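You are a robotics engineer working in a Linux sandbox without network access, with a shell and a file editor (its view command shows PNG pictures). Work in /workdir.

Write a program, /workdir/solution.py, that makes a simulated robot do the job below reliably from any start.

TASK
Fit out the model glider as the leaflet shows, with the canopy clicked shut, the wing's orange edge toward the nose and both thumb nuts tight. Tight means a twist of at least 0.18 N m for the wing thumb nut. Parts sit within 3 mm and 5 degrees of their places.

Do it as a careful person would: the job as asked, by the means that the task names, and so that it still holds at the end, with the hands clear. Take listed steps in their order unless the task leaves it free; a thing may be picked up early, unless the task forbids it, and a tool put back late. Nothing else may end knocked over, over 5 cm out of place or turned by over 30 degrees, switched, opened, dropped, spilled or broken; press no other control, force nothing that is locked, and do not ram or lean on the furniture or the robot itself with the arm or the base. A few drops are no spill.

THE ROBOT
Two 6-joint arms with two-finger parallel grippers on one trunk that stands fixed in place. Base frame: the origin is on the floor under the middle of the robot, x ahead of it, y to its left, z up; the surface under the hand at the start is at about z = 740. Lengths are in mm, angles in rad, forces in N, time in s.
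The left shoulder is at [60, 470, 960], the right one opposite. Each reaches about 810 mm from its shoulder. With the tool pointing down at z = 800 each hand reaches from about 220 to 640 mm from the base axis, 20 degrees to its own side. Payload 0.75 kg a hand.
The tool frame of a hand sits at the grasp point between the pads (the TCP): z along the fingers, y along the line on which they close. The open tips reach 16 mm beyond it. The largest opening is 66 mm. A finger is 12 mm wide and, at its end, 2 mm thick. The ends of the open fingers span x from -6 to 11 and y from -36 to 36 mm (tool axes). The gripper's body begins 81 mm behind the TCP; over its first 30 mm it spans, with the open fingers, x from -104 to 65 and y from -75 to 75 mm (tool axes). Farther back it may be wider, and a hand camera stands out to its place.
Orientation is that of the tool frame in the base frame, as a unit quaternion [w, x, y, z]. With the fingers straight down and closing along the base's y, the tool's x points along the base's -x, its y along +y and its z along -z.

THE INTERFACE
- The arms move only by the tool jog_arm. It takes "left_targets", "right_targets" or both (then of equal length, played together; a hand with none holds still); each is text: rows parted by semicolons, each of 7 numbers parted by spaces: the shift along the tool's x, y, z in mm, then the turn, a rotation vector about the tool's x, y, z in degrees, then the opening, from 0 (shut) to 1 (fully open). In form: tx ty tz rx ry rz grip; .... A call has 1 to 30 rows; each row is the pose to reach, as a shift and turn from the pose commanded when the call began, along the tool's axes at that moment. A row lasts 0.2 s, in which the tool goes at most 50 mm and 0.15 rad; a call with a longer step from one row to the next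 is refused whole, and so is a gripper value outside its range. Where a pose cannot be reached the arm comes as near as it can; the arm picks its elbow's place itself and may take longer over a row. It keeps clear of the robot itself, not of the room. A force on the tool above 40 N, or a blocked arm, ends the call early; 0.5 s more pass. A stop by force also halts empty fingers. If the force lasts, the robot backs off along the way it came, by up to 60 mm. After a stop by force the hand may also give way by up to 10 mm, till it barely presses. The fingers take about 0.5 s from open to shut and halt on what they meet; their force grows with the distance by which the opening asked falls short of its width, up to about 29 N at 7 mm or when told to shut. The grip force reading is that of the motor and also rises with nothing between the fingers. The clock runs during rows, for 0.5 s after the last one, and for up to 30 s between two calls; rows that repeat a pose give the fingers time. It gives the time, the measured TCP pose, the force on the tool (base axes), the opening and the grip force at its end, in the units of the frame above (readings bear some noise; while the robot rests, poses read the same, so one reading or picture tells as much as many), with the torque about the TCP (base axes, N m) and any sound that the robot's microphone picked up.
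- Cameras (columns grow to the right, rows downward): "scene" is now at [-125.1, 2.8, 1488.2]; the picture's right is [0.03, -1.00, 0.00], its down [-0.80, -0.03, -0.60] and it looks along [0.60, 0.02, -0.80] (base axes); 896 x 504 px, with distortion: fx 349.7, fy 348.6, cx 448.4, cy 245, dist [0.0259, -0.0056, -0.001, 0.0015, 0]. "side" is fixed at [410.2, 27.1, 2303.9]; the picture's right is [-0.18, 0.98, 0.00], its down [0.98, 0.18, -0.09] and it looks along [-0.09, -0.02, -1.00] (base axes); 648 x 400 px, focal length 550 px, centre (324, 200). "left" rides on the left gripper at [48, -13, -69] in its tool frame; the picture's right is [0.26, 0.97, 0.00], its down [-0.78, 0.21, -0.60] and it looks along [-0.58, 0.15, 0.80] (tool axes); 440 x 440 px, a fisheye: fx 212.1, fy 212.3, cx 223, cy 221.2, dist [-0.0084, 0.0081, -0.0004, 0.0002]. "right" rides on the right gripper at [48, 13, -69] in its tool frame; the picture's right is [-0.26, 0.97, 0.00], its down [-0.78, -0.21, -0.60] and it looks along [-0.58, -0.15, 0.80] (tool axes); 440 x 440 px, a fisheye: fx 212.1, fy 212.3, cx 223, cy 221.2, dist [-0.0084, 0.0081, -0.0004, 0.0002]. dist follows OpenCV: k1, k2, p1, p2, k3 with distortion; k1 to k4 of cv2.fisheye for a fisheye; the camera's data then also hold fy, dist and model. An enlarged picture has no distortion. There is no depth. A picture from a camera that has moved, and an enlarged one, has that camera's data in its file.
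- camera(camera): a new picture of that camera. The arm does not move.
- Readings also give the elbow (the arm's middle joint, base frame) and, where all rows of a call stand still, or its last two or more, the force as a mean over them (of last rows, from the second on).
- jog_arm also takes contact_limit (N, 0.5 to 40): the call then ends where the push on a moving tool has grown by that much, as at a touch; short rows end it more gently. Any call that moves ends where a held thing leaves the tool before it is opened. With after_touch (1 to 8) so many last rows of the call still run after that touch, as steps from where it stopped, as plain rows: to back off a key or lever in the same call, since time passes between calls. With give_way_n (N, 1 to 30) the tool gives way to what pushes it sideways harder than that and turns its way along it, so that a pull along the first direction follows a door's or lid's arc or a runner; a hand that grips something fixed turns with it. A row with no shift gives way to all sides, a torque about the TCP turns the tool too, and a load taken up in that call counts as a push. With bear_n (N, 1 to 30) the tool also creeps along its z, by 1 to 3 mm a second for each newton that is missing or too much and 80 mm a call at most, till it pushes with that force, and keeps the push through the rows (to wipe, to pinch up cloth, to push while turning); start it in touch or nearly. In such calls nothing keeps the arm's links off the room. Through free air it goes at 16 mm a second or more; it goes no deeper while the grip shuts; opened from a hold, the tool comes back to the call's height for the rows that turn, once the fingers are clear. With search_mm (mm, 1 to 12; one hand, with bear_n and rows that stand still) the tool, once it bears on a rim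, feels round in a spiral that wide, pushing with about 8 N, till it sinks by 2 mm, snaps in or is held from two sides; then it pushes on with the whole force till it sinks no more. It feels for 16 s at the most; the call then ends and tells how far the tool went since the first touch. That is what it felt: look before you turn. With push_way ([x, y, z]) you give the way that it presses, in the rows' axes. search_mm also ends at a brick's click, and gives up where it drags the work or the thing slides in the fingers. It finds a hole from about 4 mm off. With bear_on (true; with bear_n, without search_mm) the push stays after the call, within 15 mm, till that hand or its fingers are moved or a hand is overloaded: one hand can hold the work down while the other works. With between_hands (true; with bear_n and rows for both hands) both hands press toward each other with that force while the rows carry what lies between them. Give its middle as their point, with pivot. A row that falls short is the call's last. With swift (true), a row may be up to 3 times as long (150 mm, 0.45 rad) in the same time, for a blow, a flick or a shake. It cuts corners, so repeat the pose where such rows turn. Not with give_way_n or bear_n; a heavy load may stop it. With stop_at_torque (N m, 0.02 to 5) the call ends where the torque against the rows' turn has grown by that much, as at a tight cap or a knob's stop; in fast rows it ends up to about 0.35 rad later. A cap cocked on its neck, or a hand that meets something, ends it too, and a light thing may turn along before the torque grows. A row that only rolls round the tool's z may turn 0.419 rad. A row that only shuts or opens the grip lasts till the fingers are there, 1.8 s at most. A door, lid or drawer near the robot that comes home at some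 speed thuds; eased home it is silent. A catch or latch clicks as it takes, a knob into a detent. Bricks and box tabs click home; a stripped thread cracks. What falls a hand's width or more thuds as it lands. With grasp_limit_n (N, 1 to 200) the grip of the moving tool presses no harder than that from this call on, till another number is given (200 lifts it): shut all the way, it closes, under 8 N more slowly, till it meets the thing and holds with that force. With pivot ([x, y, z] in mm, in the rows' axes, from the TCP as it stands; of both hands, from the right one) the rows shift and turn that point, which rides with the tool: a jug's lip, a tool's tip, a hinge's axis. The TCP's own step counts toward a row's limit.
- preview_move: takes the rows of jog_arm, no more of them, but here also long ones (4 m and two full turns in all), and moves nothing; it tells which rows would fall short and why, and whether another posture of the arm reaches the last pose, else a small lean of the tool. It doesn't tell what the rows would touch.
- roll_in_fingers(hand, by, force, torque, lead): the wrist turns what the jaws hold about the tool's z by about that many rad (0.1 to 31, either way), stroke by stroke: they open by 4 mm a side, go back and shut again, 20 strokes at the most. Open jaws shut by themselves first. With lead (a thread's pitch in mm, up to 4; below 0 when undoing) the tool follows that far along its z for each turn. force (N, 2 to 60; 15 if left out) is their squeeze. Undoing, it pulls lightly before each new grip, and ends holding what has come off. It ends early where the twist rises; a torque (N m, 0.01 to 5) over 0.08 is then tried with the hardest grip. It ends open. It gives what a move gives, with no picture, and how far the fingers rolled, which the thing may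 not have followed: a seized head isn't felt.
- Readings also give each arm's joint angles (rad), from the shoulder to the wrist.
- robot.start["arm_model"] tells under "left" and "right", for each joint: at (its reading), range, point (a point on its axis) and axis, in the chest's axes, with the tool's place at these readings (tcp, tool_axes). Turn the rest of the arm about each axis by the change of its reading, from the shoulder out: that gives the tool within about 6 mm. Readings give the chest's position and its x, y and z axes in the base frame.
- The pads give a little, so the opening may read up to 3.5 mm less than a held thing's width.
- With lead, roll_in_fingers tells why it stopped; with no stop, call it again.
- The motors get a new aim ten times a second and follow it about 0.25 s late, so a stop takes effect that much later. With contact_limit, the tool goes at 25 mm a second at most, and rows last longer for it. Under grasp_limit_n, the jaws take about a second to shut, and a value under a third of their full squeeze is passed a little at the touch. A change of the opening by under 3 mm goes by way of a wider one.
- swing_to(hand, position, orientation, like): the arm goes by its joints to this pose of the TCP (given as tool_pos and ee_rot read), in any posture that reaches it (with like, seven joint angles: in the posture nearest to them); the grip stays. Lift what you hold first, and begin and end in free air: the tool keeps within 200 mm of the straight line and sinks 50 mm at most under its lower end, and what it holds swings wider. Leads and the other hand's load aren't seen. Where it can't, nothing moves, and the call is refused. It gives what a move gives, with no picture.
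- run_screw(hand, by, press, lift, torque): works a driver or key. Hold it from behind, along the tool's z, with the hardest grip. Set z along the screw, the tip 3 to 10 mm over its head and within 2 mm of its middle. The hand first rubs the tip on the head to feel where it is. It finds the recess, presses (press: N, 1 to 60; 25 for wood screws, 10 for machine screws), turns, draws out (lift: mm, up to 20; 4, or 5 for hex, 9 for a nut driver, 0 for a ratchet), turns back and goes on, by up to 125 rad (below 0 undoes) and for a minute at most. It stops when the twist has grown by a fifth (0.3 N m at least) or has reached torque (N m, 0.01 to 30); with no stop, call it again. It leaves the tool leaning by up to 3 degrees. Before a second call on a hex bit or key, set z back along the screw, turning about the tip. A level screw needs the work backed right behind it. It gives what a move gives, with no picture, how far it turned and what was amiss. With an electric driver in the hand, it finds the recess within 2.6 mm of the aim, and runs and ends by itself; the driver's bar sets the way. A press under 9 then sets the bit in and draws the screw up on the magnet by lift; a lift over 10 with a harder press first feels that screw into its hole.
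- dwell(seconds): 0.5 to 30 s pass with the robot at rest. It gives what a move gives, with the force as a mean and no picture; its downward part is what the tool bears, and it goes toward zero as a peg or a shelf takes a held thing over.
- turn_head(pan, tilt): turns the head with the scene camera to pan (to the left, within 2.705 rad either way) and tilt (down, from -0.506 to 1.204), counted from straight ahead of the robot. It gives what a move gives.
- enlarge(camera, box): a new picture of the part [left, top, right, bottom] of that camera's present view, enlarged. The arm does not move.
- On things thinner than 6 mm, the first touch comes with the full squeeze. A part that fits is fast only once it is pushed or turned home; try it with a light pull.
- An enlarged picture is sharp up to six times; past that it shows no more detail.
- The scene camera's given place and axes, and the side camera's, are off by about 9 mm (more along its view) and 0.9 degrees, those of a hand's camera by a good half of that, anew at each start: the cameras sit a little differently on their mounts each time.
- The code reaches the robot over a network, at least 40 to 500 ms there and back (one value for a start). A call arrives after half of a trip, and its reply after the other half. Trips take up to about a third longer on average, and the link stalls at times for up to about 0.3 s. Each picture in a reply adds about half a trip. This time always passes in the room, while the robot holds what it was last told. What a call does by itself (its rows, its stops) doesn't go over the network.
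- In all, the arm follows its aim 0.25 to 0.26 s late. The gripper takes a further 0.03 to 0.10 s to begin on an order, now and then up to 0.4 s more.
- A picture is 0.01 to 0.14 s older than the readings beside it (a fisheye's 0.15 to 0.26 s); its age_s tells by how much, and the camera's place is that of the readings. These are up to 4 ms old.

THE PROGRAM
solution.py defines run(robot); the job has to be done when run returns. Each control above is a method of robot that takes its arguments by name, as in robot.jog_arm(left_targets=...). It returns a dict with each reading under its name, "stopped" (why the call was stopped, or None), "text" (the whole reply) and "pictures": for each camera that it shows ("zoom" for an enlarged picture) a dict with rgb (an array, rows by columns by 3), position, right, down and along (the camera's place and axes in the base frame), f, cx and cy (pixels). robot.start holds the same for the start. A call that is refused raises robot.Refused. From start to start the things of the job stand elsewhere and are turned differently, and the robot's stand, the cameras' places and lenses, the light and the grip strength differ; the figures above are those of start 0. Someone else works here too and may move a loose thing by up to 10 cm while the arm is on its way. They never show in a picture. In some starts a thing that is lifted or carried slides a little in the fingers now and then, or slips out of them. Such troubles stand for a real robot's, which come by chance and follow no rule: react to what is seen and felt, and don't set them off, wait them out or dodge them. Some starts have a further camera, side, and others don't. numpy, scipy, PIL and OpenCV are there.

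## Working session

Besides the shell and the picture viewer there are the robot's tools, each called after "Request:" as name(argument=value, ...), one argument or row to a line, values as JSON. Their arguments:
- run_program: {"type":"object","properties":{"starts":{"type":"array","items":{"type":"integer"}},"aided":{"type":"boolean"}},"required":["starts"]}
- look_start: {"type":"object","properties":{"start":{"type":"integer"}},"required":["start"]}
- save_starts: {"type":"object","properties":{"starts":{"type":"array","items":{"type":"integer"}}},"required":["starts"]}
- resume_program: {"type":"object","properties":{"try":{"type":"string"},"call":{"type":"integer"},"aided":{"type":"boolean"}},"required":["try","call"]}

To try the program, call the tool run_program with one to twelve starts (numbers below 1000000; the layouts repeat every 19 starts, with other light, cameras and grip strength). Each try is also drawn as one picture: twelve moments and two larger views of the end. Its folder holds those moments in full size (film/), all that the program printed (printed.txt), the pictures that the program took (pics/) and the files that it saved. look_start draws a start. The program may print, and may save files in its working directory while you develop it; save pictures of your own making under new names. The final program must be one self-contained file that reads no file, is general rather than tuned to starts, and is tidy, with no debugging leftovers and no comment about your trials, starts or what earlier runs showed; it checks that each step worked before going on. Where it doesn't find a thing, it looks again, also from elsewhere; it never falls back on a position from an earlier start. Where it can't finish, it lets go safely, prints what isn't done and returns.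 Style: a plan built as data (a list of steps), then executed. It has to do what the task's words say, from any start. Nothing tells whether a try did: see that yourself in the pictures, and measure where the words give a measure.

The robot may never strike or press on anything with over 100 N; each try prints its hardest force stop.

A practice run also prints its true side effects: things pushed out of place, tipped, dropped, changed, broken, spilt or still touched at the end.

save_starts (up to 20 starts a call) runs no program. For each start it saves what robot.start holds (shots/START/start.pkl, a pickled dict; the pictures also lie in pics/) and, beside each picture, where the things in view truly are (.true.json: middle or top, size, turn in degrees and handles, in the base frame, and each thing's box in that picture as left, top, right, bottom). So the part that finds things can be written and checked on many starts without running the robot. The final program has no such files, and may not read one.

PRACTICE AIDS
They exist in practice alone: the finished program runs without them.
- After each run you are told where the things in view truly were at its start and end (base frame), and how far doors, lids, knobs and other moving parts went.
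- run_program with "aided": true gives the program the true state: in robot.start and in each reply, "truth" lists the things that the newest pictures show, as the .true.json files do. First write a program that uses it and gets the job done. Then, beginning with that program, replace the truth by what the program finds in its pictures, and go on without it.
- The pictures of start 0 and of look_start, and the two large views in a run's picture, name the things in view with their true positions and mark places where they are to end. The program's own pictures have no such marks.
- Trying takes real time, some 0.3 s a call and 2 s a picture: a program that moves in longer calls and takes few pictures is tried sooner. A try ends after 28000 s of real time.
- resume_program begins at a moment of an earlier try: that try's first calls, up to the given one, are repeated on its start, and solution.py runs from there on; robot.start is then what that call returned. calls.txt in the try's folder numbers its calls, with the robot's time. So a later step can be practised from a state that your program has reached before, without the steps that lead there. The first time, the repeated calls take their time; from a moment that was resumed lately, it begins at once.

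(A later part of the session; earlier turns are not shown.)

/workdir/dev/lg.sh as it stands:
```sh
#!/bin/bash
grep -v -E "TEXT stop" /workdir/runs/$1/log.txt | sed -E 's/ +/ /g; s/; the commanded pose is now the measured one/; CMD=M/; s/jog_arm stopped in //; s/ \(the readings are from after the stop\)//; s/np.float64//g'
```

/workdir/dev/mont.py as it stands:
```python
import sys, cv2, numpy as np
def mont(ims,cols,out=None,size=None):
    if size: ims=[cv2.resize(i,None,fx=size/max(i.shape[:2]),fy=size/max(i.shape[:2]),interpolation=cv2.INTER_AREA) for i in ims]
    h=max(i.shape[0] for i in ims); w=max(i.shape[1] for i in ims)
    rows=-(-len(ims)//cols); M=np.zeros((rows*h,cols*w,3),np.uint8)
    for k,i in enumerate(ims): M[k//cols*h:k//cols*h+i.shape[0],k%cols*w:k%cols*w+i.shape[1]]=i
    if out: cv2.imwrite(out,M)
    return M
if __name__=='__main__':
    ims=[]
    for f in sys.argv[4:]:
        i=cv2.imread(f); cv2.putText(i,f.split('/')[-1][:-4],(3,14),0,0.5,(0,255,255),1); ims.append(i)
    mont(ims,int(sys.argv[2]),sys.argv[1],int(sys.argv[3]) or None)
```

```bash
cd /workdir && cat src/j_skills.py
```

```text
# ---------------------------------------------------------------- picking up and setting down

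def check_hold(hand):
    """Notes it if the part has left the fingers."""
    if hand.holding and hand.gap < max(2.0, 0.5 * hand.held_gap):
        part, hand.holding = hand.holding, None
        part.lose(hand.pose()[:3, 3])
        raise Trouble(f"the {part.name} slipped out of the fingers")


def way_up(T):
    """The steepest direction in which fingers at a pose can leave a thing without brushing it."""
    return unit(Z - T[2, 1] * T[:3, 1])


def pick_up(world, part, route):
    """Takes a part into the hand. Tells whether it did; if not, the part is to be planned for anew."""
    hand, planned, width = route.hand, part.T, route.grasp.width
    make_way_for(world, hand)
    travel(world, hand, shift(HOVER * way_up(route.pick)) @ route.pick, opening=FULL_GAP, rest=1)
    if not confirm(world, hand, part) or part.kind.differ(part.T, planned, 12, 7):
        return False
    part.T = part.kind.nearest(part.T, planned)
    target = part.T @ inverse(planned) @ route.pick
    opening, up = widest_opening(world.relief(part), target, width), way_up(target)
    above = min(np.ptp(apply(part.T, part.shape.corners)[:, 2]) + 4, 28)
    if hand.go(shift(above * up) @ target, step=12, opening=opening, rest=1):
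        raise Trouble(f"something is in the way above the {part.name}")
    hand.settle(shift(above * up) @ target, up, 1.8, 2)
    if hand.go(shift(1.5 * up) @ target, step=7, rest=1):
        raise Trouble(f"something is in the way beside the {part.name}")
    world.look(hand)
    hand.settle(target, unit(target[:3, 1]), 1.0, 3)
    hand.grip(0)
    if not width - 5 < hand.gap < width + 3:
        hand.grip(opening)
        hand.go(shift(HOVER * up) @ hand.pose(), step=12)
        return False
    T, on_peg = hand.pose(), part.name == "nose" and apply(part.T, part.shape.corners)[:, 2].min() > 12
    hand.holding, hand.held_gap, part.seat = part, hand.gap, None
    # The fingers push the part to the middle between them.
    hand.hold = inverse(T) @ part.T
    hand.hold[1, 3] -= (inverse(T) @ target)[1, 3]
    if on_peg:
        hand.go(shift(30 * part.T[:3, 2]) @ T, step=5, free=False)
    hand.go(raised(hand.pose(), 30), step=10)
    check_hold(hand)
    return True


def let_go(world, hand):
    """Opens the fingers and draws them away."""
    opening = widest_opening(world.relief(), hand.pose(), hand.gap + 2)
    part, hand.holding = hand.holding, None
    part.T = hand.pose() @ hand.hold
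    hand.grip(opening)
    hand.go(shift(45 * way_up(hand.pose())) @ hand.pose(), step=10)
    hand.grip(FULL_GAP)


def set_down(world, hand, wish=None):
    """Puts the held part down on the board, as wished if that can be done."""
    part, relief = hand.holding, world.relief()
    world.look(hand)
    goal = None if wish is None else plan_place(hand, wish[None], 0, relief)
    if goal is None:
        goal = plan_place(hand, *staging_poses(part.kind, relief), relief)
    if goal is None:
        goal = plan_place(hand, poses_as_held(hand, relief), 0, relief)
    if goal is None:
        raise Trouble(f"there is no way to put the {part.name} down")
    travel(world, hand, raised(goal, 25) @ inverse(hand.hold), rest=1)
    check_hold(hand)
    world.look(hand)
    hand.go(raised(goal, 4) @ inverse(hand.hold), step=7, rest=1)
    hand.settle(raised(goal, 2) @ inverse(hand.hold), X, 1.2, 2)
    hand.creep(raised(goal, -1) @ inverse(hand.hold), X, free=False)
    hand.relax()
    let_go(world, hand)
    part.T = goal


def fetch(world, seat):
    """Gets a part into a hand in such a way that it can go to its seat. Returns the hand."""
    for _ in range(12):
        goals = world.seat_pose(seat, seat.rest)[None]
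        hand, staging = next((h for h in world.hands.values() if h.holding), None), None
        if not hand:
            loose = [part for part in world.parts if part.name == seat.name and not part.seat]
            find_parts(world, loose)
            routes = [(route, part) for part in loose for route in [plan_route(world, part, goals)] if route]
            if not routes:
                raise Trouble(f"no hand can bring the {seat.name} to its place")
            route, part = min(routes, key=lambda r: r[0].cost)
            if not pick_up(world, part, route):
                continue
            hand, staging = route.hand, route.staging
        if staging is None and hand.holding.name == seat.name and plan_place(hand, goals, 0, world.relief()) is not None:
            return hand
        set_down(world, hand, staging)
    raise Trouble(f"can't get hold of the {seat.name}")


# ---------------------------------------------------------------- pressing with the fingertips

def press_on(world, points, hands, force, busy=None):
    """Presses shut fingertips on the best of some points of the glider. Returns the hand.

    Busy is the other hand with the poses that it needs.
    """
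    relief, poses = world.relief(), np.vstack([shift(point) @ ATTITUDES for point in points])
    costs = np.array([working_cost(hand, raised(poses, 9), 0, relief) + 0.1 * np.abs(hand.calibration.joints(poses) - hand.joints).max(1)
                      for hand in hands])
    if busy:
        some = np.isfinite(costs[0])
        costs[0, some] += np.maximum(*[crowding(hands[0], raised(poses[some], height), *busy) for height in (0, 45)]) if some.any() else 0
    if not np.isfinite(costs.min()):
        raise Trouble("no hand can reach the place to press on")
    number, attitude = np.unravel_index(costs.argmin(), costs.shape)
    hand, target = hands[number], inverse(world.fuselage.T) @ poses[attitude]
    if not busy:
        make_way_for(world, hand)
    travel(world, hand, raised(world.fuselage.T @ target, 25), relief, opening=0, rest=1)
    world.look(hand)
    hand.go(raised(world.fuselage.T @ target, 4), step=7, rest=1)
    hand.settle(raised(world.fuselage.T @ target, 3), within=2.0, tries=2)
    hand.creep(raised(world.fuselage.T @ target, -3), free=False)
    for _ in range(7):
        if hand.resistance(-Z) > force or hand.push(-Z, 4):
            break
    world.disturb()
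    return hand


def lift_off(hand):
    hand.relax()
    hand.go(raised(hand.pose(), 40), step=10)
    hand.grip(FULL_GAP)


# ---------------------------------------------------------------- fitting

class Mating:
    """A held part on its way into a seat. Its progress is told by how far out of the seat it is."""

    def __init__(self, world, hand, seat):
        self.world, self.hand, self.seat, self.part = world, hand, seat, hand.holding
        goal = world.seat_pose(seat, seat.rest)
        self.alike = inverse(goal) @ plan_place(hand, goal[None], 0, world.relief())

    def way(self):
        return self.world.seat_pose(self.seat)[:3, 2]

    def target(self, out):
        return self.world.seat_pose(self.seat, out) @ self.alike @ inverse(self.hand.hold)

    def offset(self):
        """Where the part is, in the axes of its seat."""
        return (inverse(self.world.seat_pose(self.seat)) @ self.hand.held_pose() @ inverse(self.alike))[:3, 3]

    def out(self):
        return self.offset()[2]

    def inside(self):
        return -5 < self.out() < self.seat.depth - 2.5 and np.linalg.norm(self.offset()[:2]) < 2.5

    def tilt(self):
        return angle_between((self.hand.held_pose() @ inverse(self.alike))[:3, 2], self.way())

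    def look(self):
        check_hold(self.hand)
        self.world.look(self.hand)

    def check_prospects(self):
        """Makes sure that the glider is in sight and that the part, as it is held now, can go in."""
        if self.world.seen is not None and self.world.seen < 0.22:
            raise Trouble("the glider isn't where it was")
        target = self.target(max(self.seat.rest, self.seat.depth - 5))
        if (joint_room(self.hand.calibration.joints(target)) < -0.06 or self.hand.hold_support < 0.25
                or self.world.relief().clearance(target[None], self.hand.gap)[0] < -1.5):
            raise Trouble(f"the {self.part.name} has slid in the fingers")

    def approach(self):
        travel(self.world, self.hand, raised(self.target(self.seat.depth + 9), 12), rest=1)
        self.look()
        self.check_prospects()

    def line_up(self):
        """Brings the part up to the mouth of its seat, by sight."""
        hand = self.hand
        for _ in range(4):
            hand.go(self.target(self.seat.depth + 6), step=7, rest=1)
            hand.settle(self.target(self.seat.depth + 4), self.way(), 1.5, 1)
            self.look()
            self.check_prospects()
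            if np.linalg.norm(hand.miss(self.target(self.seat.depth + 4), self.way())[0]) < 4.5:
                break
        hand.settle(self.target(self.seat.depth + 2), self.way(), 0.9, 4)

    def try_mouth(self):
        self.hand.creep(self.target(self.seat.depth - 5), self.way(), free=False)
        if self.out() > self.seat.depth - 3 and np.linalg.norm(self.offset()[:2]) < 2:
            self.hand.push(-self.way(), 4)
        self.world.disturb(0.7, 0.4)

    def feel_for_mouth(self):
        self.hand.seek(-self.way())
        self.world.disturb()

    def back_off(self):
        self.hand.go(shift(max(self.seat.depth + 8 - self.out(), 2) * self.way()) @ self.hand.pose(), step=5, rest=1)

    def enter(self):
        """Brings the part through the mouth of its seat: by sight, and by feel if that fails."""
        for _ in range(5):
            self.line_up()
            self.try_mouth()
            self.look()
            if not self.inside():
                self.feel_for_mouth()
                self.look()
            if self.inside():
                return
            self.back_off()
        raise Trouble(f"the {self.part.name} won't go into its place")

    def push_home(self):
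        """Pushes the part on till it is seen to be home, or till it goes no further."""
        hand, seat, way = self.hand, self.seat, self.way()
        for _ in range(3):
            if self.tilt() > 4 * DEG:
                hand.go(self.target(self.out() + 1), step=2, free=False, rest=1)
                self.world.disturb()
                self.look()
            start = self.out()
            for _ in range(4):
                if self.out() < seat.rest + 1 or hand.resistance(-way) > 18:
                    break
                hand.push(-way, min(self.out() - seat.rest, 10))
            if seat.overrun:
                hand.push(-way, seat.overrun)
            self.world.disturb(2.5)
            self.look()
            if self.out() < seat.rest + 1.3 or self.out() > start - 0.7:
                break
        hand.relax()

    def release(self):
        let_go(self.world, self.hand)
        self.part.T, self.part.seat = self.world.seat_pose(self.seat) @ self.alike, self.seat
        self.world.disturb()


def insert(world, hand, seat):
    """Puts the held part into its seat, with the other hand holding the glider down if the seat asks for that."""
    mating, helper = Mating(world, hand, seat), None
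    mating.approach()
    try:
        if seat.props:
            needed = np.array([mating.target(0), hand.pose(), raised(mating.target(0), 50)])
            spots = apply(world.fuselage.T, [(0, along, 0) for along in seat.props])
            spots[:, 2] = floors(world, spots, DECK + 40)
            helper = press_on(world, spots, [world.other(hand)], 17, (hand, needed))
        mating.enter()
        mating.push_home()
        mating.release()
    except Trouble:
        if hand.holding:
            mating.back_off()
        raise
    finally:
        if helper:
            lift_off(helper)


def measure_seating(world, hand, part):
    """Looks at a fitted part. Returns how well it is seen, and how far it is out of its seat, beside it and turned."""
    view = world.look(hand)
    home, seat = part.T, part.seat
    close = world.zoom(hand, view, part.middle(), min(part.kind.radius + 18, 90))
    axes, results = world.seat_pose(seat), []
    for out in np.linspace(0, seat.depth, 4):
        part.T = shift(out * axes[:3, 2]) @ home
        support = world.fit_part(part, close, spread((0.5, 0.5, 3), (1.5, 1.5, 1), axes), (16, 6, 3))
        results.append((support, part.T))
    support, measured = max(results, key=lambda r: r[0])
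    off, turned = twist_between(home @ shift(part.kind.centre), measured @ shift(part.kind.centre)).reshape(2, 3) @ axes[:3, :3]
    part.T = home
    return Seating(min(support, world.seen or 1), off[2], np.linalg.norm(off[:2]), np.linalg.norm(turned[:2] if part.kind.round else turned) / DEG, measured)


Seating = namedtuple("Seating", "support out beside turned T")


def canopy_is_shut(world):
    return [sound for sound in world.sounds if sound in ("snap", "pop")][-1:] == ["snap"]


def secure(world, hand, part):
    """Checks that a fitted part is home, from a second side if in doubt, and presses it home if it isn't."""
    seat, presses, viewpoints = part.seat, 0, []
    while True:
        seen, slack = measure_seating(world, hand, part), 2.4 if presses or viewpoints else 1.5
        in_line = seen.support > 0.3 and seen.beside < 2.5 and seen.turned < 8
        home = seen.out < seat.rest + slack if part.name == "nut" else seen.out < slack and seen.turned < 4.5
        if in_line and home and (part.name != "canopy" or canopy_is_shut(world)):
            return
        if in_line and seat.spot and presses < 2:
            spot = apply(world.seat_pose(seat, max(seen.out, 0)), seat.spot)
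            hand = press_on(world, [spot], list(world.hands.values()), 20 if part.name == "canopy" else 8)
            lift_off(hand)
            presses += 1
        elif not viewpoints:
            viewpoints.append(hand.calibration.camera(hand.joints)[:3, 3])
            hand = aim_camera(world, part.middle(), 70, unlike=viewpoints)
        else:
            break
    part.T, part.seat = seen.T, None
    if seen.support <= 0.3:
        part.lose(part.middle())
    raise Trouble(f"the {part.name} isn't in its place")


def occupant(world, seat):
    """The part in a seat, if there is one. A part that was lost close by may have dropped into it."""
    for part in world.parts:
        if part.seat is seat:
            return part
    home = world.seat_pose(seat)
    for part in world.parts:
        if part.name == seat.name and part.T is None and np.linalg.norm(part.last_seen[:2] - home[:2, 3]) < 60:
            hand = aim_camera(world, apply(home, part.kind.centre), 70)
            part.T, part.seat = world.seat_pose(seat), seat
            if measure_seating(world, hand, part).support > SURE:
                return part
            part.lose(part.last_seen)
    return None


def fit_to_seat(world, seat):
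    part = occupant(world, seat)
    if part:
        hand = aim_camera(world, part.middle(), 70)
    else:
        hand = fetch(world, seat)
        part = hand.holding
        insert(world, hand, seat)
    secure(world, hand, part)


def put_aside(world, part, relief):
    """Tries once to move a loose part to a spot on the board that is free in a relief."""
    spots, costs = staging_poses(part.kind, relief)
    route = plan_route(world, part, spots)
    if route and pick_up(world, part, route):
        set_down(world, route.hand, plan_place(route.hand, spots, costs, relief))


def clear_the_way(world, to_come):
    """Moves the loose nuts and sensors that would be hard to get at once some bodies are in place."""
    def pick_cost(part, relief):
        return min(grasp_costs(hand, part.kind, part.T[None], relief, 10)[0].min() for hand in world.hands.values())

    for part in [p for p in world.parts if p.name in ("nut", "sensor") and not p.seat]:
        for _ in range(4):
            find_parts(world, [part])
            later = Relief(world.standing(part) + to_come, world.base)
            if pick_cost(part, later) <= pick_cost(part, world.relief(part)) + 1.5:
                break
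            put_aside(world, part, later)


# ---------------------------------------------------------------- sliding the glider on its stand

# Fingers astride the canopy, on the widest line of the hull.
HULL_GRIPS = np.array([shift(0, along, AXIS - 3) @ turn(Z, yaw * DEG) @ turn(Y, np.pi + lean * DEG)
                       for along in (60, 90, 120) for yaw in (90, 270) for lean in np.arange(-45, 46, 7.5)])
HULL_WIDTH = 47.6
STAND_RIM = skin(frustum((-55, 55, -80, 120, 2), (-55, 55, -80, 120, 3)), 8) + TIP[:3, 3]
# How far from its shoulder a hand can turn a nut while upright, and set a sensor in with ease.
NUT_REACH, SENSOR_REACH = 545, 630


def slide_path(start, goal):
    return np.array([nudge(start, twist_between(start, goal) * share) for share in np.linspace(0, 1, 9)])


def plan_slide(world, goal, relief):
    """The cost, the hand and the grip with which to slide the glider to a pose."""
    hands = list(world.hands.values())
    costs = np.array([working_cost(hand, world.fuselage.T @ HULL_GRIPS, FULL_GAP, relief) + strain(hand, goal @ HULL_GRIPS)
                      for hand in hands]) + HULL_GRIPS[:, 1, 3] / 100
    number, grip = np.unravel_index(costs.argmin(), costs.shape)
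    return costs.min(), hands[number], HULL_GRIPS[grip]


def slide_glider(world, goal):
    """Grips the hull and slides the glider over the board to about a pose."""
    cost, hand, grip = plan_slide(world, goal, world.relief())
    if not np.isfinite(cost):
        raise Trouble("no hand can slide the glider")
    make_way_for(world, hand)
    travel(world, hand, raised(world.fuselage.T @ grip, 60), opening=FULL_GAP, rest=1)
    world.look(hand)
    hand.go(world.fuselage.T @ grip, step=7, rest=1)
    hand.settle(world.fuselage.T @ grip, within=1.5, tries=2)
    hand.grip(0)
    if not HULL_WIDTH - 5 < hand.gap < HULL_WIDTH + 3:
        raise Trouble("the fingers missed the hull")
    grip, aim = inverse(world.fuselage.T) @ hand.pose(), goal
    for _ in range(3):
        hand.go(*(slide_path(world.fuselage.T, aim)[1:] @ grip), step=5, free=False, rest=1)
        world.move_glider(levelled(hand.pose() @ inverse(grip)))
        world.disturb(4, 3)
        world.look(hand)
        grip = shift(0, 0, grip[2, 3] - hand.pose()[2, 3]) @ inverse(world.fuselage.T) @ hand.pose()
        miss = twist_between(world.fuselage.T, goal)
        if np.linalg.norm(miss[:3]) < 10 and abs(miss[5]) < 5 * DEG:
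            break
        aim = nudge(goal, np.clip(miss, -0.3, 0.3) * (0, 0, 0, 0, 0, 1) + np.clip(miss, -25, 25) * (1, 1, 0, 0, 0, 0))
    hand.relax()
    hand.grip(FULL_GAP)
    hand.go(raised(hand.pose(), 60), step=10)
    world.disturb(2, 1)
    find_glider(world)


def handiest_place(world, nut_seats, sensor_seats):
    """The pose of the glider at which one hand can best get at some seats, counting the bother of sliding it there."""
    loose = [part.last_seen if part.T is None else part.middle() for part in world.parts if not part.seat]
    shoulders = apply(world.base, list(SHOULDER.values()))
    distant = np.linalg.norm(shoulders - np.mean(loose, axis=0), axis=1)

    def cost(T):
        over = [(np.linalg.norm((T @ seat.T)[:2, 3] - shoulders[:, :2], axis=1) - reach) / 30
                for seats, reach in ((nut_seats, NUT_REACH), (sensor_seats, SENSOR_REACH)) for seat in seats]
        return ((np.clip(over, 0, None) ** 2).sum(0) + 2 * (distant > distant.min())).min()

    here, fixtures, relief = world.fuselage.T, Relief([world.board], world.base), world.relief()
    options = [(cost(here), here)]
    for x, y, yaw in itertools.product((0, -10, -20), range(-150, 151, 30), range(-24, 25, 12)):
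        T = shift(x, y, 0) @ world.glider_home @ turn(Z, yaw * DEG)
        if fixtures.above(slide_path(here, T)[2:], STAND_RIM, 0).min() > 0:
            options.append((cost(T) + 1.5 + abs(y) / 150 + abs(yaw) / 40, T))
    return next(T for _, T in sorted(options, key=lambda o: o[0]) if T is here or np.isfinite(plan_slide(world, T, relief)[0]))


def bring_within_reach(world, nut_seats, sensor_seats):
    """Slides the glider toward one hand if some seats are too far from both."""
    goal = handiest_place(world, nut_seats, sensor_seats)
    if goal is not world.fuselage.T:
        clear_the_way(world, [Body(body.shape, goal @ inverse(world.fuselage.T) @ body.T) for body in world.glider()])
        slide_glider(world, goal)


def put_glider_back(world):
    """Slides the glider back if it doesn't stand about where it stood at first."""
    def astray():
        miss = twist_between(world.fuselage.T, world.glider_home)
        return np.linalg.norm(miss[:3]) > 25 or abs(miss[5]) > 14 * DEG

    if astray():
        slide_glider(world, world.glider_home)
    if astray():
        raise Trouble("the glider isn't back in its place")
```

```bash
cd /workdir && ls runs/018_start58/ck | grep -E "jpg" | head -40; dev/lg.sh 018_start62 | grep -E "=====|TROUBLE|plan_route|plan_slide|slide_glider|FOUND|handiest" | tail -40
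```

```text
0014_rec_logger.jpg
0017_rec_canopy.jpg
0018_rec_battery.jpg
0019_rec_ballast.jpg
0023_rec_nut.jpg
0024_rec_nut.jpg
0025_rec_sensor.jpg
0026_rec_sensor.jpg
0030_con_ballast.jpg
0053_con_ballast.jpg
0085_seat_ballast.jpg
0088_con_battery.jpg
0121_seat_battery.jpg
0124_con_logger.jpg
0150_con_logger.jpg
0174_con_logger.jpg
0196_con_logger.jpg
0230_seat_logger.jpg
0233_con_canopy.jpg
0264_seat_canopy.jpg
0267_con_nose.jpg
0318_seat_nose.jpg
0321_con_tailplane.jpg
0363_seat_tailplane.jpg
0366_con_fin.jpg
0410_seat_fin.jpg
0413_con_wing.jpg
0464_seat_wing.jpg
0482_con_nut.jpg
0516_seat_nut.jpg
0519_seat_nut.jpg
0531_seat_nut.jpg
0540_seat_nut.jpg
0552_seat_nut.jpg
0562_seat_nut.jpg
0573_seat_nut.jpg
0584_seat_nut.jpg
0596_seat_nut.jpg
0608_seat_nut.jpg
0631_seat_nut.jpg
[25 48] FOUND canopy tilt 0 [-0.7 -0.1 -0.2] tilt 0
[25 48] FOUND nut tilt 0 [-0.2 -0.4 0.5] tilt 0
[25 48] FOUND nut tilt 0 [-0.3 -0.4 0.5] tilt 0
[25 48] ===== put the ballast in its pocket
[25 48] plan_route ballast 0.73 left z [.05 -.25 -.97] w 24 stage None
[62 132] ===== put the battery in its pocket
[62 132] plan_route battery 1.91 left z [.17 -.53 -.83] w 26 stage None
[102 201] ===== put the logger in its pocket
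[102 201] plan_route logger 2.33 left z [.14 .36 -.92] w 26 stage None
[123 236] plan_route logger 2.31 left z [.15 .35 -.92] w 26 stage None
[145 267] plan_route logger 2.31 left z [.15 .35 -.92] w 26 stage None
[180 323] ===== click the canopy shut
[180 323] plan_route canopy 0.53 left z [.00 -.38 -.92] w 40 stage None
[217 378] ===== push the nose onto its peg
[217 378] plan_route nose 0.07 left z [.00 -.13 -.99] w 32 stage None
[273 472] ===== see that the canopy is still shut
[273 472] ===== make room for tail and wing
[273 472] ===== put the tailplane on its pins
[273 472] plan_route tailplane 0.25 right z [-.00 .00 -1.00] w 46 stage None
[316 546] ===== push the fin on
[316 546] plan_route fin 0.34 right z [.00 .00 -1.00] w 13 stage None
[369 644] ===== put the wing on its studs
[369 644] plan_route wing 0.75 right z [-.00 .38 -.92] w 56 stage None
[405 712] ===== bring the far wing within reach
[405 712] plan_slide [-20.5 -150.3 0 0 0 0.1] 4.16 left [0 120 54.7] [-.00 -.71 -.71]
[405 712] plan_slide [-20.5 -150.3 0 0 0 0.1] 4.16 left [0 120 54.7] [-.00 -.71 -.71]
[423 766] slide_glider [14.8 11.3 0 0 0 2.7]
[423 766] ===== put the far thumb nut on
[423 766] plan_route nut None
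[423 766] plan_route nut 0.03 right z [.00 -.00 -1.00] w 25.5 stage None
[462 828] ===== tighten the far thumb nut
[579 1132] ===== put the near thumb nut on
[579 1132] plan_route nut None
[579 1132] TROUBLE Trouble('no hand can bring the nut to its place')
[586 1143] plan_route nut None
[586 1143] TROUBLE Trouble('no hand can bring the nut to its place')
[592 1151] plan_route nut None
[592 1151] TROUBLE Trouble('no hand can bring the nut to its place')
[598 1159] plan_slide [-0.5 -0.3 0 0 0 0.1] inf left [0 60 54.7] [.00 .71 -.71]
[598 1159] TROUBLE Trouble('no hand can slide the glider')
```

```bash
cd /workdir && cat src/h_routes.py src/k_nuts.py
```

```text
# ---------------------------------------------------------------- choosing grasps and paths

PARK = np.array([0.0, -0.25, 1.85, 0.0, 1.5, 0.0])
HOVER = 40.0
LAST_RESORT = 30
ATTITUDES = np.array([turn(Z, yaw) @ turn(Y, np.pi + lean) for yaw in np.arange(0, 360, 15) * DEG for lean in np.arange(-45, 46, 7.5) * DEG])

SIGHT_LINE = np.linspace((22, 0, -62), (44, 0, -124), 6)

Route = namedtuple("Route", "cost hand grasp pick staging")


def strain(hand, poses):
    """What it costs to work at each hand pose; infinite where the hand can't get there from above."""
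    joints = hand.calibration.joints(poses)
    room = np.minimum(joint_room(joints), joint_room(hand.calibration.joints(raised(poses, HOVER))) + 0.06)
    tilt = np.arccos(np.clip(-poses[:, 2, 2], -1, 1))
    camera_height = poses[:, 2, :3] @ unit(hand.calibration.mount[:3, 3])
    cost = ((tilt / (50 * DEG)) ** 2 + 1.5 * np.clip((1.1 - joints[:, 2]) / 0.6, 0, None) ** 2
            + np.clip(1 - room / 0.25, 0, None) ** 2 + 2 * np.clip(0.7 - camera_height, 0, None) + 8 * poses[:, 2, 1] ** 2)
    return np.where(room > 0.02, cost, np.inf)


def working_cost(hand, poses, gaps, relief, lean=27 * DEG):
    """As strain, but also counting how near the hand comes to other things."""
    cost = np.full(len(poses), np.inf)
    open_ones = np.flatnonzero((poses[:, 2, 2] < -0.3) & (np.abs(poses[:, 2, 1]) < np.sin(lean)))
    cost[open_ones] = strain(hand, poses[open_ones])
    open_ones = np.flatnonzero(np.isfinite(cost))
    for batch in np.array_split(open_ones, len(open_ones) // 2000 + 1):
        room = relief.clearance(poses[batch], gaps)
        hidden = relief.above(poses[batch], SIGHT_LINE, 2) < 0
        cost[batch] += np.where(room > 0.5, np.clip(1 - room / 6, 0, None) + hidden, np.inf)
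    return cost


def grasp_costs(hand, kind, poses, relief, spare, lean=27 * DEG):
    """Costs of holding a part at each pose, by grasp and symmetry, and the hand's poses for them."""
    hands = poses[:, None, None] @ (kind.symmetries @ np.array([g.hand for g in kind.grasps])[:, None])
    widths = np.array([g.width for g in kind.grasps])
    cost = np.zeros(hands.shape[:3])
    for width in np.unique(widths):
        some = hands[:, widths == width]
        gaps = width, min(width + spare, FULL_GAP)
        cost[:, widths == width] = working_cost(hand, some.reshape(-1, 4, 4), gaps, relief, lean).reshape(some.shape[:3])
    return cost + np.array([g.cost for g in kind.grasps])[:, None] / 2, hands


def free_spots(kind, relief):
    """Spots that are spread over the board and have room for a part."""
    spots = np.mgrid[-110:111:20, -400:401:20].reshape(2, -1).T.astype(float)
    ring = lathe([(0, r) for r in np.linspace(0, kind.radius + 22, 6)], sides=24)
    spots = spots[relief.above(np.array([shift(x, y, 0) for x, y in spots]), ring, 1) > -0.5]
    spots = spots[(np.abs(spots) < BOARD_HALF - min(kind.radius, 20) - 5).all(1)]
    chosen = list(spots[np.argsort(np.linalg.norm(spots - (-110, 0), axis=1))[:1]])
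    while 0 < len(chosen) < 12:
        apart = np.linalg.norm(spots[:, None] - chosen, axis=2).min(1)
        chosen.append(spots[(apart / (200 + np.linalg.norm(spots - (-110, 0), axis=1))).argmax()])
    return chosen


def staging_poses(kind, relief):
    """Poses in which a part can be set down on the board, and the cost of each."""
    options = [(kind.resting(up, yaw, x, y, 0.0), cost) for x, y in free_spots(kind, relief) for up, cost in kind.rests
               for yaw in ([0] if kind.round and abs(up[2]) == 1 else np.arange(0, 360, 22.5) * DEG)]
    return np.array([T for T, _ in options]).reshape(-1, 4, 4), np.array([cost for _, cost in options])


def poses_as_held(hand, relief):
    """Poses in which the held part is just over the board, however it lies in the fingers."""
    kind = hand.holding.kind
    return np.array([kind.resting(-hand.hold[2, :3], yaw, x, y, floor) for x, y in free_spots(kind, relief)
                     for yaw in np.arange(0, 360, 90) * DEG for floor in (0, 6)]).reshape(-1, 4, 4)


def plan_route(world, part, goals):
    """The first move of the cheapest way to one of the goals, setting the part down on the way if need be."""
    relief, kind, hands = world.relief(part), part.kind, list(world.hands.values())
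    picks, poses = zip(*(grasp_costs(hand, kind, part.T[None], relief, 10) for hand in hands))
    picks = np.array(picks)[:, 0]
    direct = np.array([grasp_costs(hand, kind, goals, relief, 6)[0].min((0, 2)) for hand in hands])
    onward, stages = direct, None
    if (picks.min(2) + direct).min() > 5:
        stages, extra = staging_poses(kind, relief)
        there = np.array([grasp_costs(hand, kind, stages, relief, 14, 5 * DEG)[0].min(2) for hand in hands])
        for _ in range(3):
            via = there + (3 + extra + (there + onward[:, None]).min((0, 2)))[:, None]
            onward = np.minimum(direct, via.min(1, initial=np.inf))
    # As a last resort the part is moved anyhow, to where it may lie better.
    total = picks + np.minimum(onward, LAST_RESORT + direct.min())[..., None]
    h, g, s = np.unravel_index(total.argmin(), total.shape)
    if not np.isfinite(total[h, g, s]):
        return None
    staging = None if direct[h, g] <= onward[h, g] else stages[via[h, :, g].argmin()]
    return Route(total[h, g, s], hands[h], kind.grasps[g], poses[h][0, g, s], staging)


def plan_place(hand, goals, costs, relief):
    """Of the poses that look like one of the goals, the best for the part as it is held, or None."""
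    options = (goals[:, None] @ hand.holding.kind.symmetries).reshape(-1, 4, 4)
    cost = working_cost(hand, options @ inverse(hand.hold), (hand.gap, min(hand.gap + 5, FULL_GAP)), relief)
    cost += np.repeat(np.broadcast_to(costs, len(goals)), len(hand.holding.kind.symmetries))
    if not np.isfinite(cost).any():
        return None
    return options[(cost - 0.1 * np.einsum("nij,ij->n", options[:, :3, :3], hand.held_pose()[:3, :3])).argmin()]


def widest_opening(relief, T, width):
    """How far fingers at a pose may open round a thing without touching others."""
    openings = np.minimum(width + np.array([22, 16, 10]), FULL_GAP)
    return next((gap for gap in openings if relief.clearance(T[None], gap)[0] > 1), openings[-1])


def bulk(hand, poses):
    """For each pose, points on the outside of the hand and its forearm."""
    points = np.vstack([BODY_SKIN[::2], SHANK_SKIN[::4], SHANK_SKIN[::4] * (1, -1, 1)])
    elbows = apply(hand.calibration.base(), forward(hand.side, hand.calibration.joints(poses))[1])
    forearms = np.linspace(poses[:, :3, 3] - (WRIST_TO_TCP + TIP[2, 3]) * poses[:, :3, 2], elbows, 10, axis=1)
    return np.hstack([points @ np.swapaxes(poses[:, :3, :3], 1, 2) + poses[:, None, :3, 3]]
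                     + [forearms + 30 * side * axis for axis in (X, Y, Z) for side in (-1, 1)])


def crowding(hand, poses, other, others_poses):
    """What it costs a hand to be at each pose while the other one goes through its own poses."""
    apart = KDTree(bulk(other, others_poses).reshape(-1, 3)).query(bulk(hand, poses), distance_upper_bound=100)[0].min(1)
    return np.where(apart > 25, 3 * np.clip(1 - apart / 100, 0, None), np.inf)


def travel(world, hand, target, relief=None, **options):
    """Takes a hand up, across clear of everything, and down to the target."""
    relief, start, calibration = relief or world.relief(), hand.pose(), hand.calibration
    gaps = hand.gap, options.get("opening", hand.gap)
    lowest, highest = sorted((start[2, 3], target[2, 3]))
    for height in np.arange(max(lowest, 60), highest + 250, 20):
        ends = [raised(T, max(height - T[2, 3], 0)) for T in (start, target)]
        first, last = (np.clip(calibration.joints(T), JOINT_LOW - 0.1, JOINT_HIGH + 0.05) for T in ends)
        across = np.linspace(first, last, 4 + int(np.abs(last - first).max() / 0.05))
        poses = calibration.hand(across)
        room = relief.clearance(poses, gaps).min()
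        if hand.holding:
            room = min(room, relief.above(poses @ hand.hold, hand.holding.kind.skin, 2).min())
        if room > 18:
            break
    legs = [hand.line(start, poses[0]), across, hand.line(poses[-1], target)]
    moving = [leg for leg, before in zip(legs, (hand.joints, first, last)) if np.abs(leg[-1] - before).max() > 0.004]
    if hand.follow(*(moving or legs[-1:]), step=32 if hand.holding else 45, **options):
        raise Trouble(f"the {hand.side} hand was stopped on its way")


def park(world, hand):
    if np.abs(hand.joints - PARK).max() > 0.15:
        travel(world, hand, hand.calibration.hand(PARK))


def make_way_for(world, hand):
    for other in world.hands.values():
        if other is not hand:
            park(world, other)
# ---------------------------------------------------------------- tightening the nuts

STROKE_ANGLES = np.arange(0, 720, 7.5) * DEG
LONGEST_STROKE = 270 * DEG
NUT_WIDTH = 25.5
NUT_OPENING = 44.0
NUT_PITCH = 1.0
# The fingertips reach down to this height on the nut, which lies between their middle and the wrist's roll axis.
NUT_GRIP_HEIGHT = 7.0
NUT_GRIP_OFFSET = 2.0
NUT_TURNS = 8
# The twist that is asked for, and the most that the joints' friction adds to its reading, in N m.
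TIGHT = 0.18
FRICTION = 0.205


def plan_strokes(world, nut):
    """The hand, and its poses in the seat's frame, for the longest stroke that turns a nut clockwise."""
    relief, axes, options = world.relief(nut), world.seat_pose(nut.seat), []
    for hand, lean in itertools.product(world.hands.values(), np.arange(-42, 43, 6) * DEG):
        grips = np.array([shift(0, 0, NUT_GRIP_HEIGHT + 3) @ turn(Z, -a) @ turn(Y, np.pi + lean) @ shift(NUT_GRIP_OFFSET, 0, 3)
                          for a in STROKE_ANGLES])
        good = np.isfinite(working_cost(hand, axes @ grips, (NUT_WIDTH, NUT_OPENING), relief))
        good[1:] &= np.abs(np.diff(hand.calibration.joints(axes @ grips), axis=0)).max(1) < 0.5
        for run in np.split(np.arange(len(good)), np.flatnonzero(~good)):
            run = run[good[run]]
            spare = max(len(run) - 1 - round(LONGEST_STROKE / STROKE_ANGLES[1]), 0)
            run = run[spare // 2:len(run) - (spare + 1) // 2]
            if len(run) > 4:
                options.append((np.log(len(run)) - 2.5 * abs(lean) - 0.02 * strain(hand, axes @ grips[run]).mean(), hand, grips[run]))
    if not options:
        raise Trouble("no hand can turn the nut")
    return max(options, key=lambda o: o[0])[1:]


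def pull_tight(hand, axes):
    """Turns a nut that resists on in small steps. Tells whether it is tight, allowing for the friction in the readings."""
    twists = [0.0, 0.0]
    for _ in range(30):
        twists.append(hand.twist(axes[:3, 2]))
        if max(twists[-1] - 0.055, np.mean(twists[-3:])) > TIGHT + FRICTION:
            return True
        if hand.gap < hand.held_gap - 2 or hand.wring(axes[:3, 3], axes[:3, 2], 0.025):
            break
    return False


def turn_nut(world, hand, seat, grips, out, snug):
    """One stroke: grips the nut, turns it till it resists or the stroke ends, and opens.

    A snug nut has resisted before. Returns how many of the stroke's poses were passed, whether
    the nut is snug and whether it is tight.
    """
    axes = world.seat_pose(seat, out)
    hand.settle(axes @ grips[0], unit((axes @ grips[0])[:3, 1]), 1.0, 3)
    hand.grip(0)
    if not NUT_WIDTH - 5 < hand.gap < NUT_WIDTH + 3:
        raise Trouble("the fingers missed the nut")
    hand.held_gap, path = hand.gap, hand.calibration.joints(axes @ grips)
    path += hand.joints - path[0]
    if not snug:
        snug = bool(hand.follow(path[1:], step=7 if out > 1.2 else 3, free=False, stop_at_torque=0.15)) or hand.twist(Z) > 0.26
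    tight = snug and pull_tight(hand, axes @ shift(0, 0, 10))
    snug = snug and (hand.twist(Z) > 0.26 or hand.gap < hand.held_gap - 2)
    passed = np.abs(path - hand.joints).max(1).argmin() + 1
    hand.grip(NUT_OPENING)
    world.disturb()
    return passed, snug, tight


def tighten(world, seat):
    """Screws a nut down stroke by stroke, watching it sink, and pulls it tight."""
    if not occupant(world, seat):
        fit_to_seat(world, seat)
    nut, out, unseen, snug = occupant(world, seat), None, 0, False
    hand, grips = plan_strokes(world, nut)
    make_way_for(world, hand)
    travel(world, hand, world.seat_pose(seat, 22) @ grips[0], opening=NUT_OPENING, rest=1)
    for _ in range(int(NUT_TURNS * 2 * np.pi / STROKE_ANGLES[len(grips) - 1]) + 4):
        seen = measure_seating(world, hand, nut)
        unseen = 0 if seen.support > 0.3 else unseen + 1
        if unseen > 1:
            nut.lose(nut.middle())
            raise Trouble("the nut isn't on its stud")
        out = np.clip(seen.out, 0, seat.rest + 1) if out is None else np.clip(seen.out, max(out - 1, 0), out + 0.5)
        hand.go(world.seat_pose(seat, out + 1) @ grips[0], step=7, rest=1)
        passed, snug, tight = turn_nut(world, hand, seat, grips, out, snug)
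        out = max(out - NUT_PITCH * STROKE_ANGLES[passed - 1] / (2 * np.pi), 0)
        if tight:
            break
        hand.follow(hand.calibration.joints(world.seat_pose(seat, out + 2) @ grips[:passed][::-1]), step=7, rest=1)
    hand.go(raised(hand.pose(), 30), step=10)
    hand.grip(FULL_GAP)
    if not tight:
        raise Trouble("the nut doesn't get tight")
    if min(out, measure_seating(world, hand, nut).out) > 1.5:
        raise Trouble("the nut jams above the wing")
```

```bash
cd /workdir && python3 dev/mont.py w/m.png 3 330 runs/018_start58/ck/0019_rec_ballast.jpg runs/018_start58/ck/0030_con_ballast.jpg runs/018_start58/ck/0053_con_ballast.jpg runs/018_start58/ck/0085_seat_ballast.jpg runs/018_start58/ck/0121_seat_battery.jpg runs/018_start58/ck/0230_seat_logger.jpg; dev/lg.sh 018_start57 | sed -n '/put the far thumb nut on/,$p' | grep -v -E " (see|move_glider) " | cut -c1-220 | head -70
```

```text
[360 582] ===== put the far thumb nut on
[360 582] plan_route nut 0.05 right z [.13 -.04 -.99] w 25.5 stage None
[360 582] plan_route nut 0.18 right z [-.13 -.22 -.97] w 25.5 stage None
[363 590] confirm nut True [165.2 -342.5 -4.6] up[.00 .00 1.00] 0.73
[365 595] creep r [-0.2 0.1 -1.4 -0.4 0 0.2] [-1.2 -0.9 2.6]
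[368 599] creep r [-2.2 -2 -1.4 -0.9 0.5 -0.4] [-8.6 -2.8 2.9]
[369 600] creep r [-1.3 -0.6 -0.8 -0.6 0.4 -0.3] [-9.6 -2.1 2]
[370 602] creep r [-0.2 -0.5 -0.4 -0.5 0.1 -0.2] [-2.7 -0.2 1.1]
[371 603] grip 0.0 24.8 [164.2 -342.7 -3.7]
[372 605] pick_up nut True gap 24.8 [0.7 0.3 -5.7]
[375 609] look [-2.6 2.3 37] rot [0.1 -0.5 0.5] F [-10.8 -13.5 -1]
[378 613] look [2 0.8 21] rot [-0.2 -0.3 -0.4] F [0.8 1.9 3.2]
[379 617] creep r [-2.2 -3.6 -2.5 -1.1 0.7 -0.4] [-9.2 -12.8 0.8]
[380 618] creep r [0.8 0.6 -2.6 -0.5 0.2 -0.1] [-10.8 -12.9 -1.6]
[381 620] creep r [0.1 -0.6 -1.6 -0.7 0.5 -0.2] [4.6 6.3 -2.5]
[382 622] creep r [-1 0.2 -1.2 -0.6 0.8 0.2] [1.6 1.7 -4]
[382 622] line_up [-1.1 0.1 15.8] rot [-0.6 0.8 0.2] F [1.6 1.7 -4]
[383 625] creep r [1.8 2.5 4.5 -0.1 0.1 -0.1] [-4.4 -5.1 2.8]
[383 625] try_mouth [1.8 2.5 14.4] rot [-0.1 0.1 -0.1] F [-4.4 -5.1 2.8]
[385 625] look [3.1 4.8 14.6] rot [-0.2 0.4 -0.1] F [-4.4 -5.1 2.8]
[386 638] STOPPED row 3 (right hand): it sank and bears again, or is held from two sides; CMD=M
[386 638] TEXT the right tool went since the first touch: [6.0, 1.4, -4.8]
[386 638] feel_for_mouth [9.3 5.1 9.7] rot [-0.1 -0.5 -0.5] F [0.2 0.4 7.6]
[388 638] look [6.2 6 11.8] rot [-4.6 21.2 -1] F [0.2 0.4 7.6]
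[389 642] back_off [5.7 5.6 26.5] rot [-4.7 21.3 -1.1] F [-6.3 -7.1 -2.9]
[392 644] look [0.5 -0.1 17.9] rot [-0.4 0.7 0.1] F [8 11.5 -3.8]
[392 644] line_up [0.5 -0.1 17.9] rot [-0.4 0.7 0.1] F [8 11.5 -3.8]
[393 649] creep r [-0.9 -2.3 -1.7 -0.6 1 -0.3] [-5.5 -7.6 1.5]
[393 649] try_mouth [-1.1 -2.3 8.4] rot [-0.6 1 -0.3] F [-5.5 -7.6 1.5]
[395 649] look [0.5 0.7 9] rot [-0.5 1.3 -0.4] F [-5.5 -7.6 1.5]
[396 653] push r 4.03 [44.4 -3.3 98.7] [-4.3 -6 3.5]
[397 655] push r 1.33 [43.8 -3.6 97] [-3.6 -4.6 3.7]
[398 656] push r 1.0 [43.9 -3.6 97] [-6.7 -8.9 5.2]
[400 656] look [-0.1 0.7 5.2] rot [-0.2 1 -0.6] F [-6.7 -8.9 5.2]
[401 659] push_home [-1.8 -1.7 4.5] rot [-0.4 1.2 -0.9] F [-5.5 -7.4 -0.4]
[402 660] grip 48.8 48.8 [44.6 -3.1 97.5]
[404 664] grip 66.0 66.0 [43.9 -3.5 141.6]
[406 664] measure_seating nut sup 0.69 out 5.1 beside 0.6 turned 0.2
[406 664] ===== tighten the far thumb nut
[406 664] plan_strokes right 37 lean 0
[409 668] measure_seating nut sup 0.62 out 5.9 beside 0.6 turned 0.2
[411 673] creep r [-0.1 1.6 1.6 0.7 0.3 0.1] [5.6 5 -0.8]
[412 674] creep r [-0.9 0.3 1.7 0.3 0.4 0.1] [-8.7 -8.5 -2.1]
[413 675] creep r [0.8 0.7 -2.2 0.5 0 0.1] [12.4 12.5 -0.4]
[414 677] grip 0.0 24.6 [44.8 -3.2 94.9]
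[416 687] twist 0.07 gap 24.6 [43.8 0.4 103.8] yaw 0.131 [-1.5 -2.1 1.5]
[417 688] grip 44.0 43.6 [43.4 0 102.5]
[417 688] turn_nut out 5.9 (np.int64(37), False, False)
[421 697] measure_seating nut sup 0.05 out 0.7 beside 0.0 turned 0.2
[423 703] creep r [-0.8 0.1 3.5 0.3 -0.7 0.4] [14.4 17.2 0]
[424 704] creep r [-0.2 -1.1 -1.1 0.1 -0.9 -0.1] [13.3 15.8 -2]
[425 706] creep r [-0.6 0.8 0.5 0.5 -0.8 -0.2] [0.8 0.5 -4]
[426 711] grip 0.0 19.2 [41.8 2.3 96.8]
[426 711] TROUBLE Trouble('the fingers missed the nut')
[428 714] grip 66.0 66.0 [-52 511.7 299.9]
[430 716] grip 31.2 31.2 [41.9 2.1 97.3]
[433 720] plan_strokes right 37 lean 0
[435 723] relocate False [2.9 1.1 0 0 0 -0.5]
[436 723] measure_seating nut sup 0.04 out -0.9 beside 0.1 turned 0.1
[438 731] creep r [-1.7 -1.8 -1.7 -1.1 0.1 -0.1] [-11.6 -12.7 -1]
[439 732] creep r [2.7 3 1.2 0 -0.8 -0.1] [3.7 5.1 0]
[440 734] creep r [-0.2 0.1 1 -0.7 0 -0.1] [0.3 0.5 0.8]
[441 739] grip 0.0 19.6 [41.7 -1.1 91.9]
[441 739] TROUBLE Trouble('the fingers missed the nut')
[443 742] grip 66.0 66.0 [-51.4 511.3 299.9]
[445 744] grip 31.6 31.6 [41.6 -1.7 91.9]
[448 748] plan_strokes right 37 lean 0
[451 751] measure_seating nut sup 0.05 out -0.8 beside 0.1 turned 0.0
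[453 757] creep r [1.1 1.8 2.7 -0.9 0 0.3] [-5.1 -6.4 -3.5]
[454 758] creep r [1.9 2.5 2.3 -0.7 -0.2 0] [6.8 7 -1.5]
```

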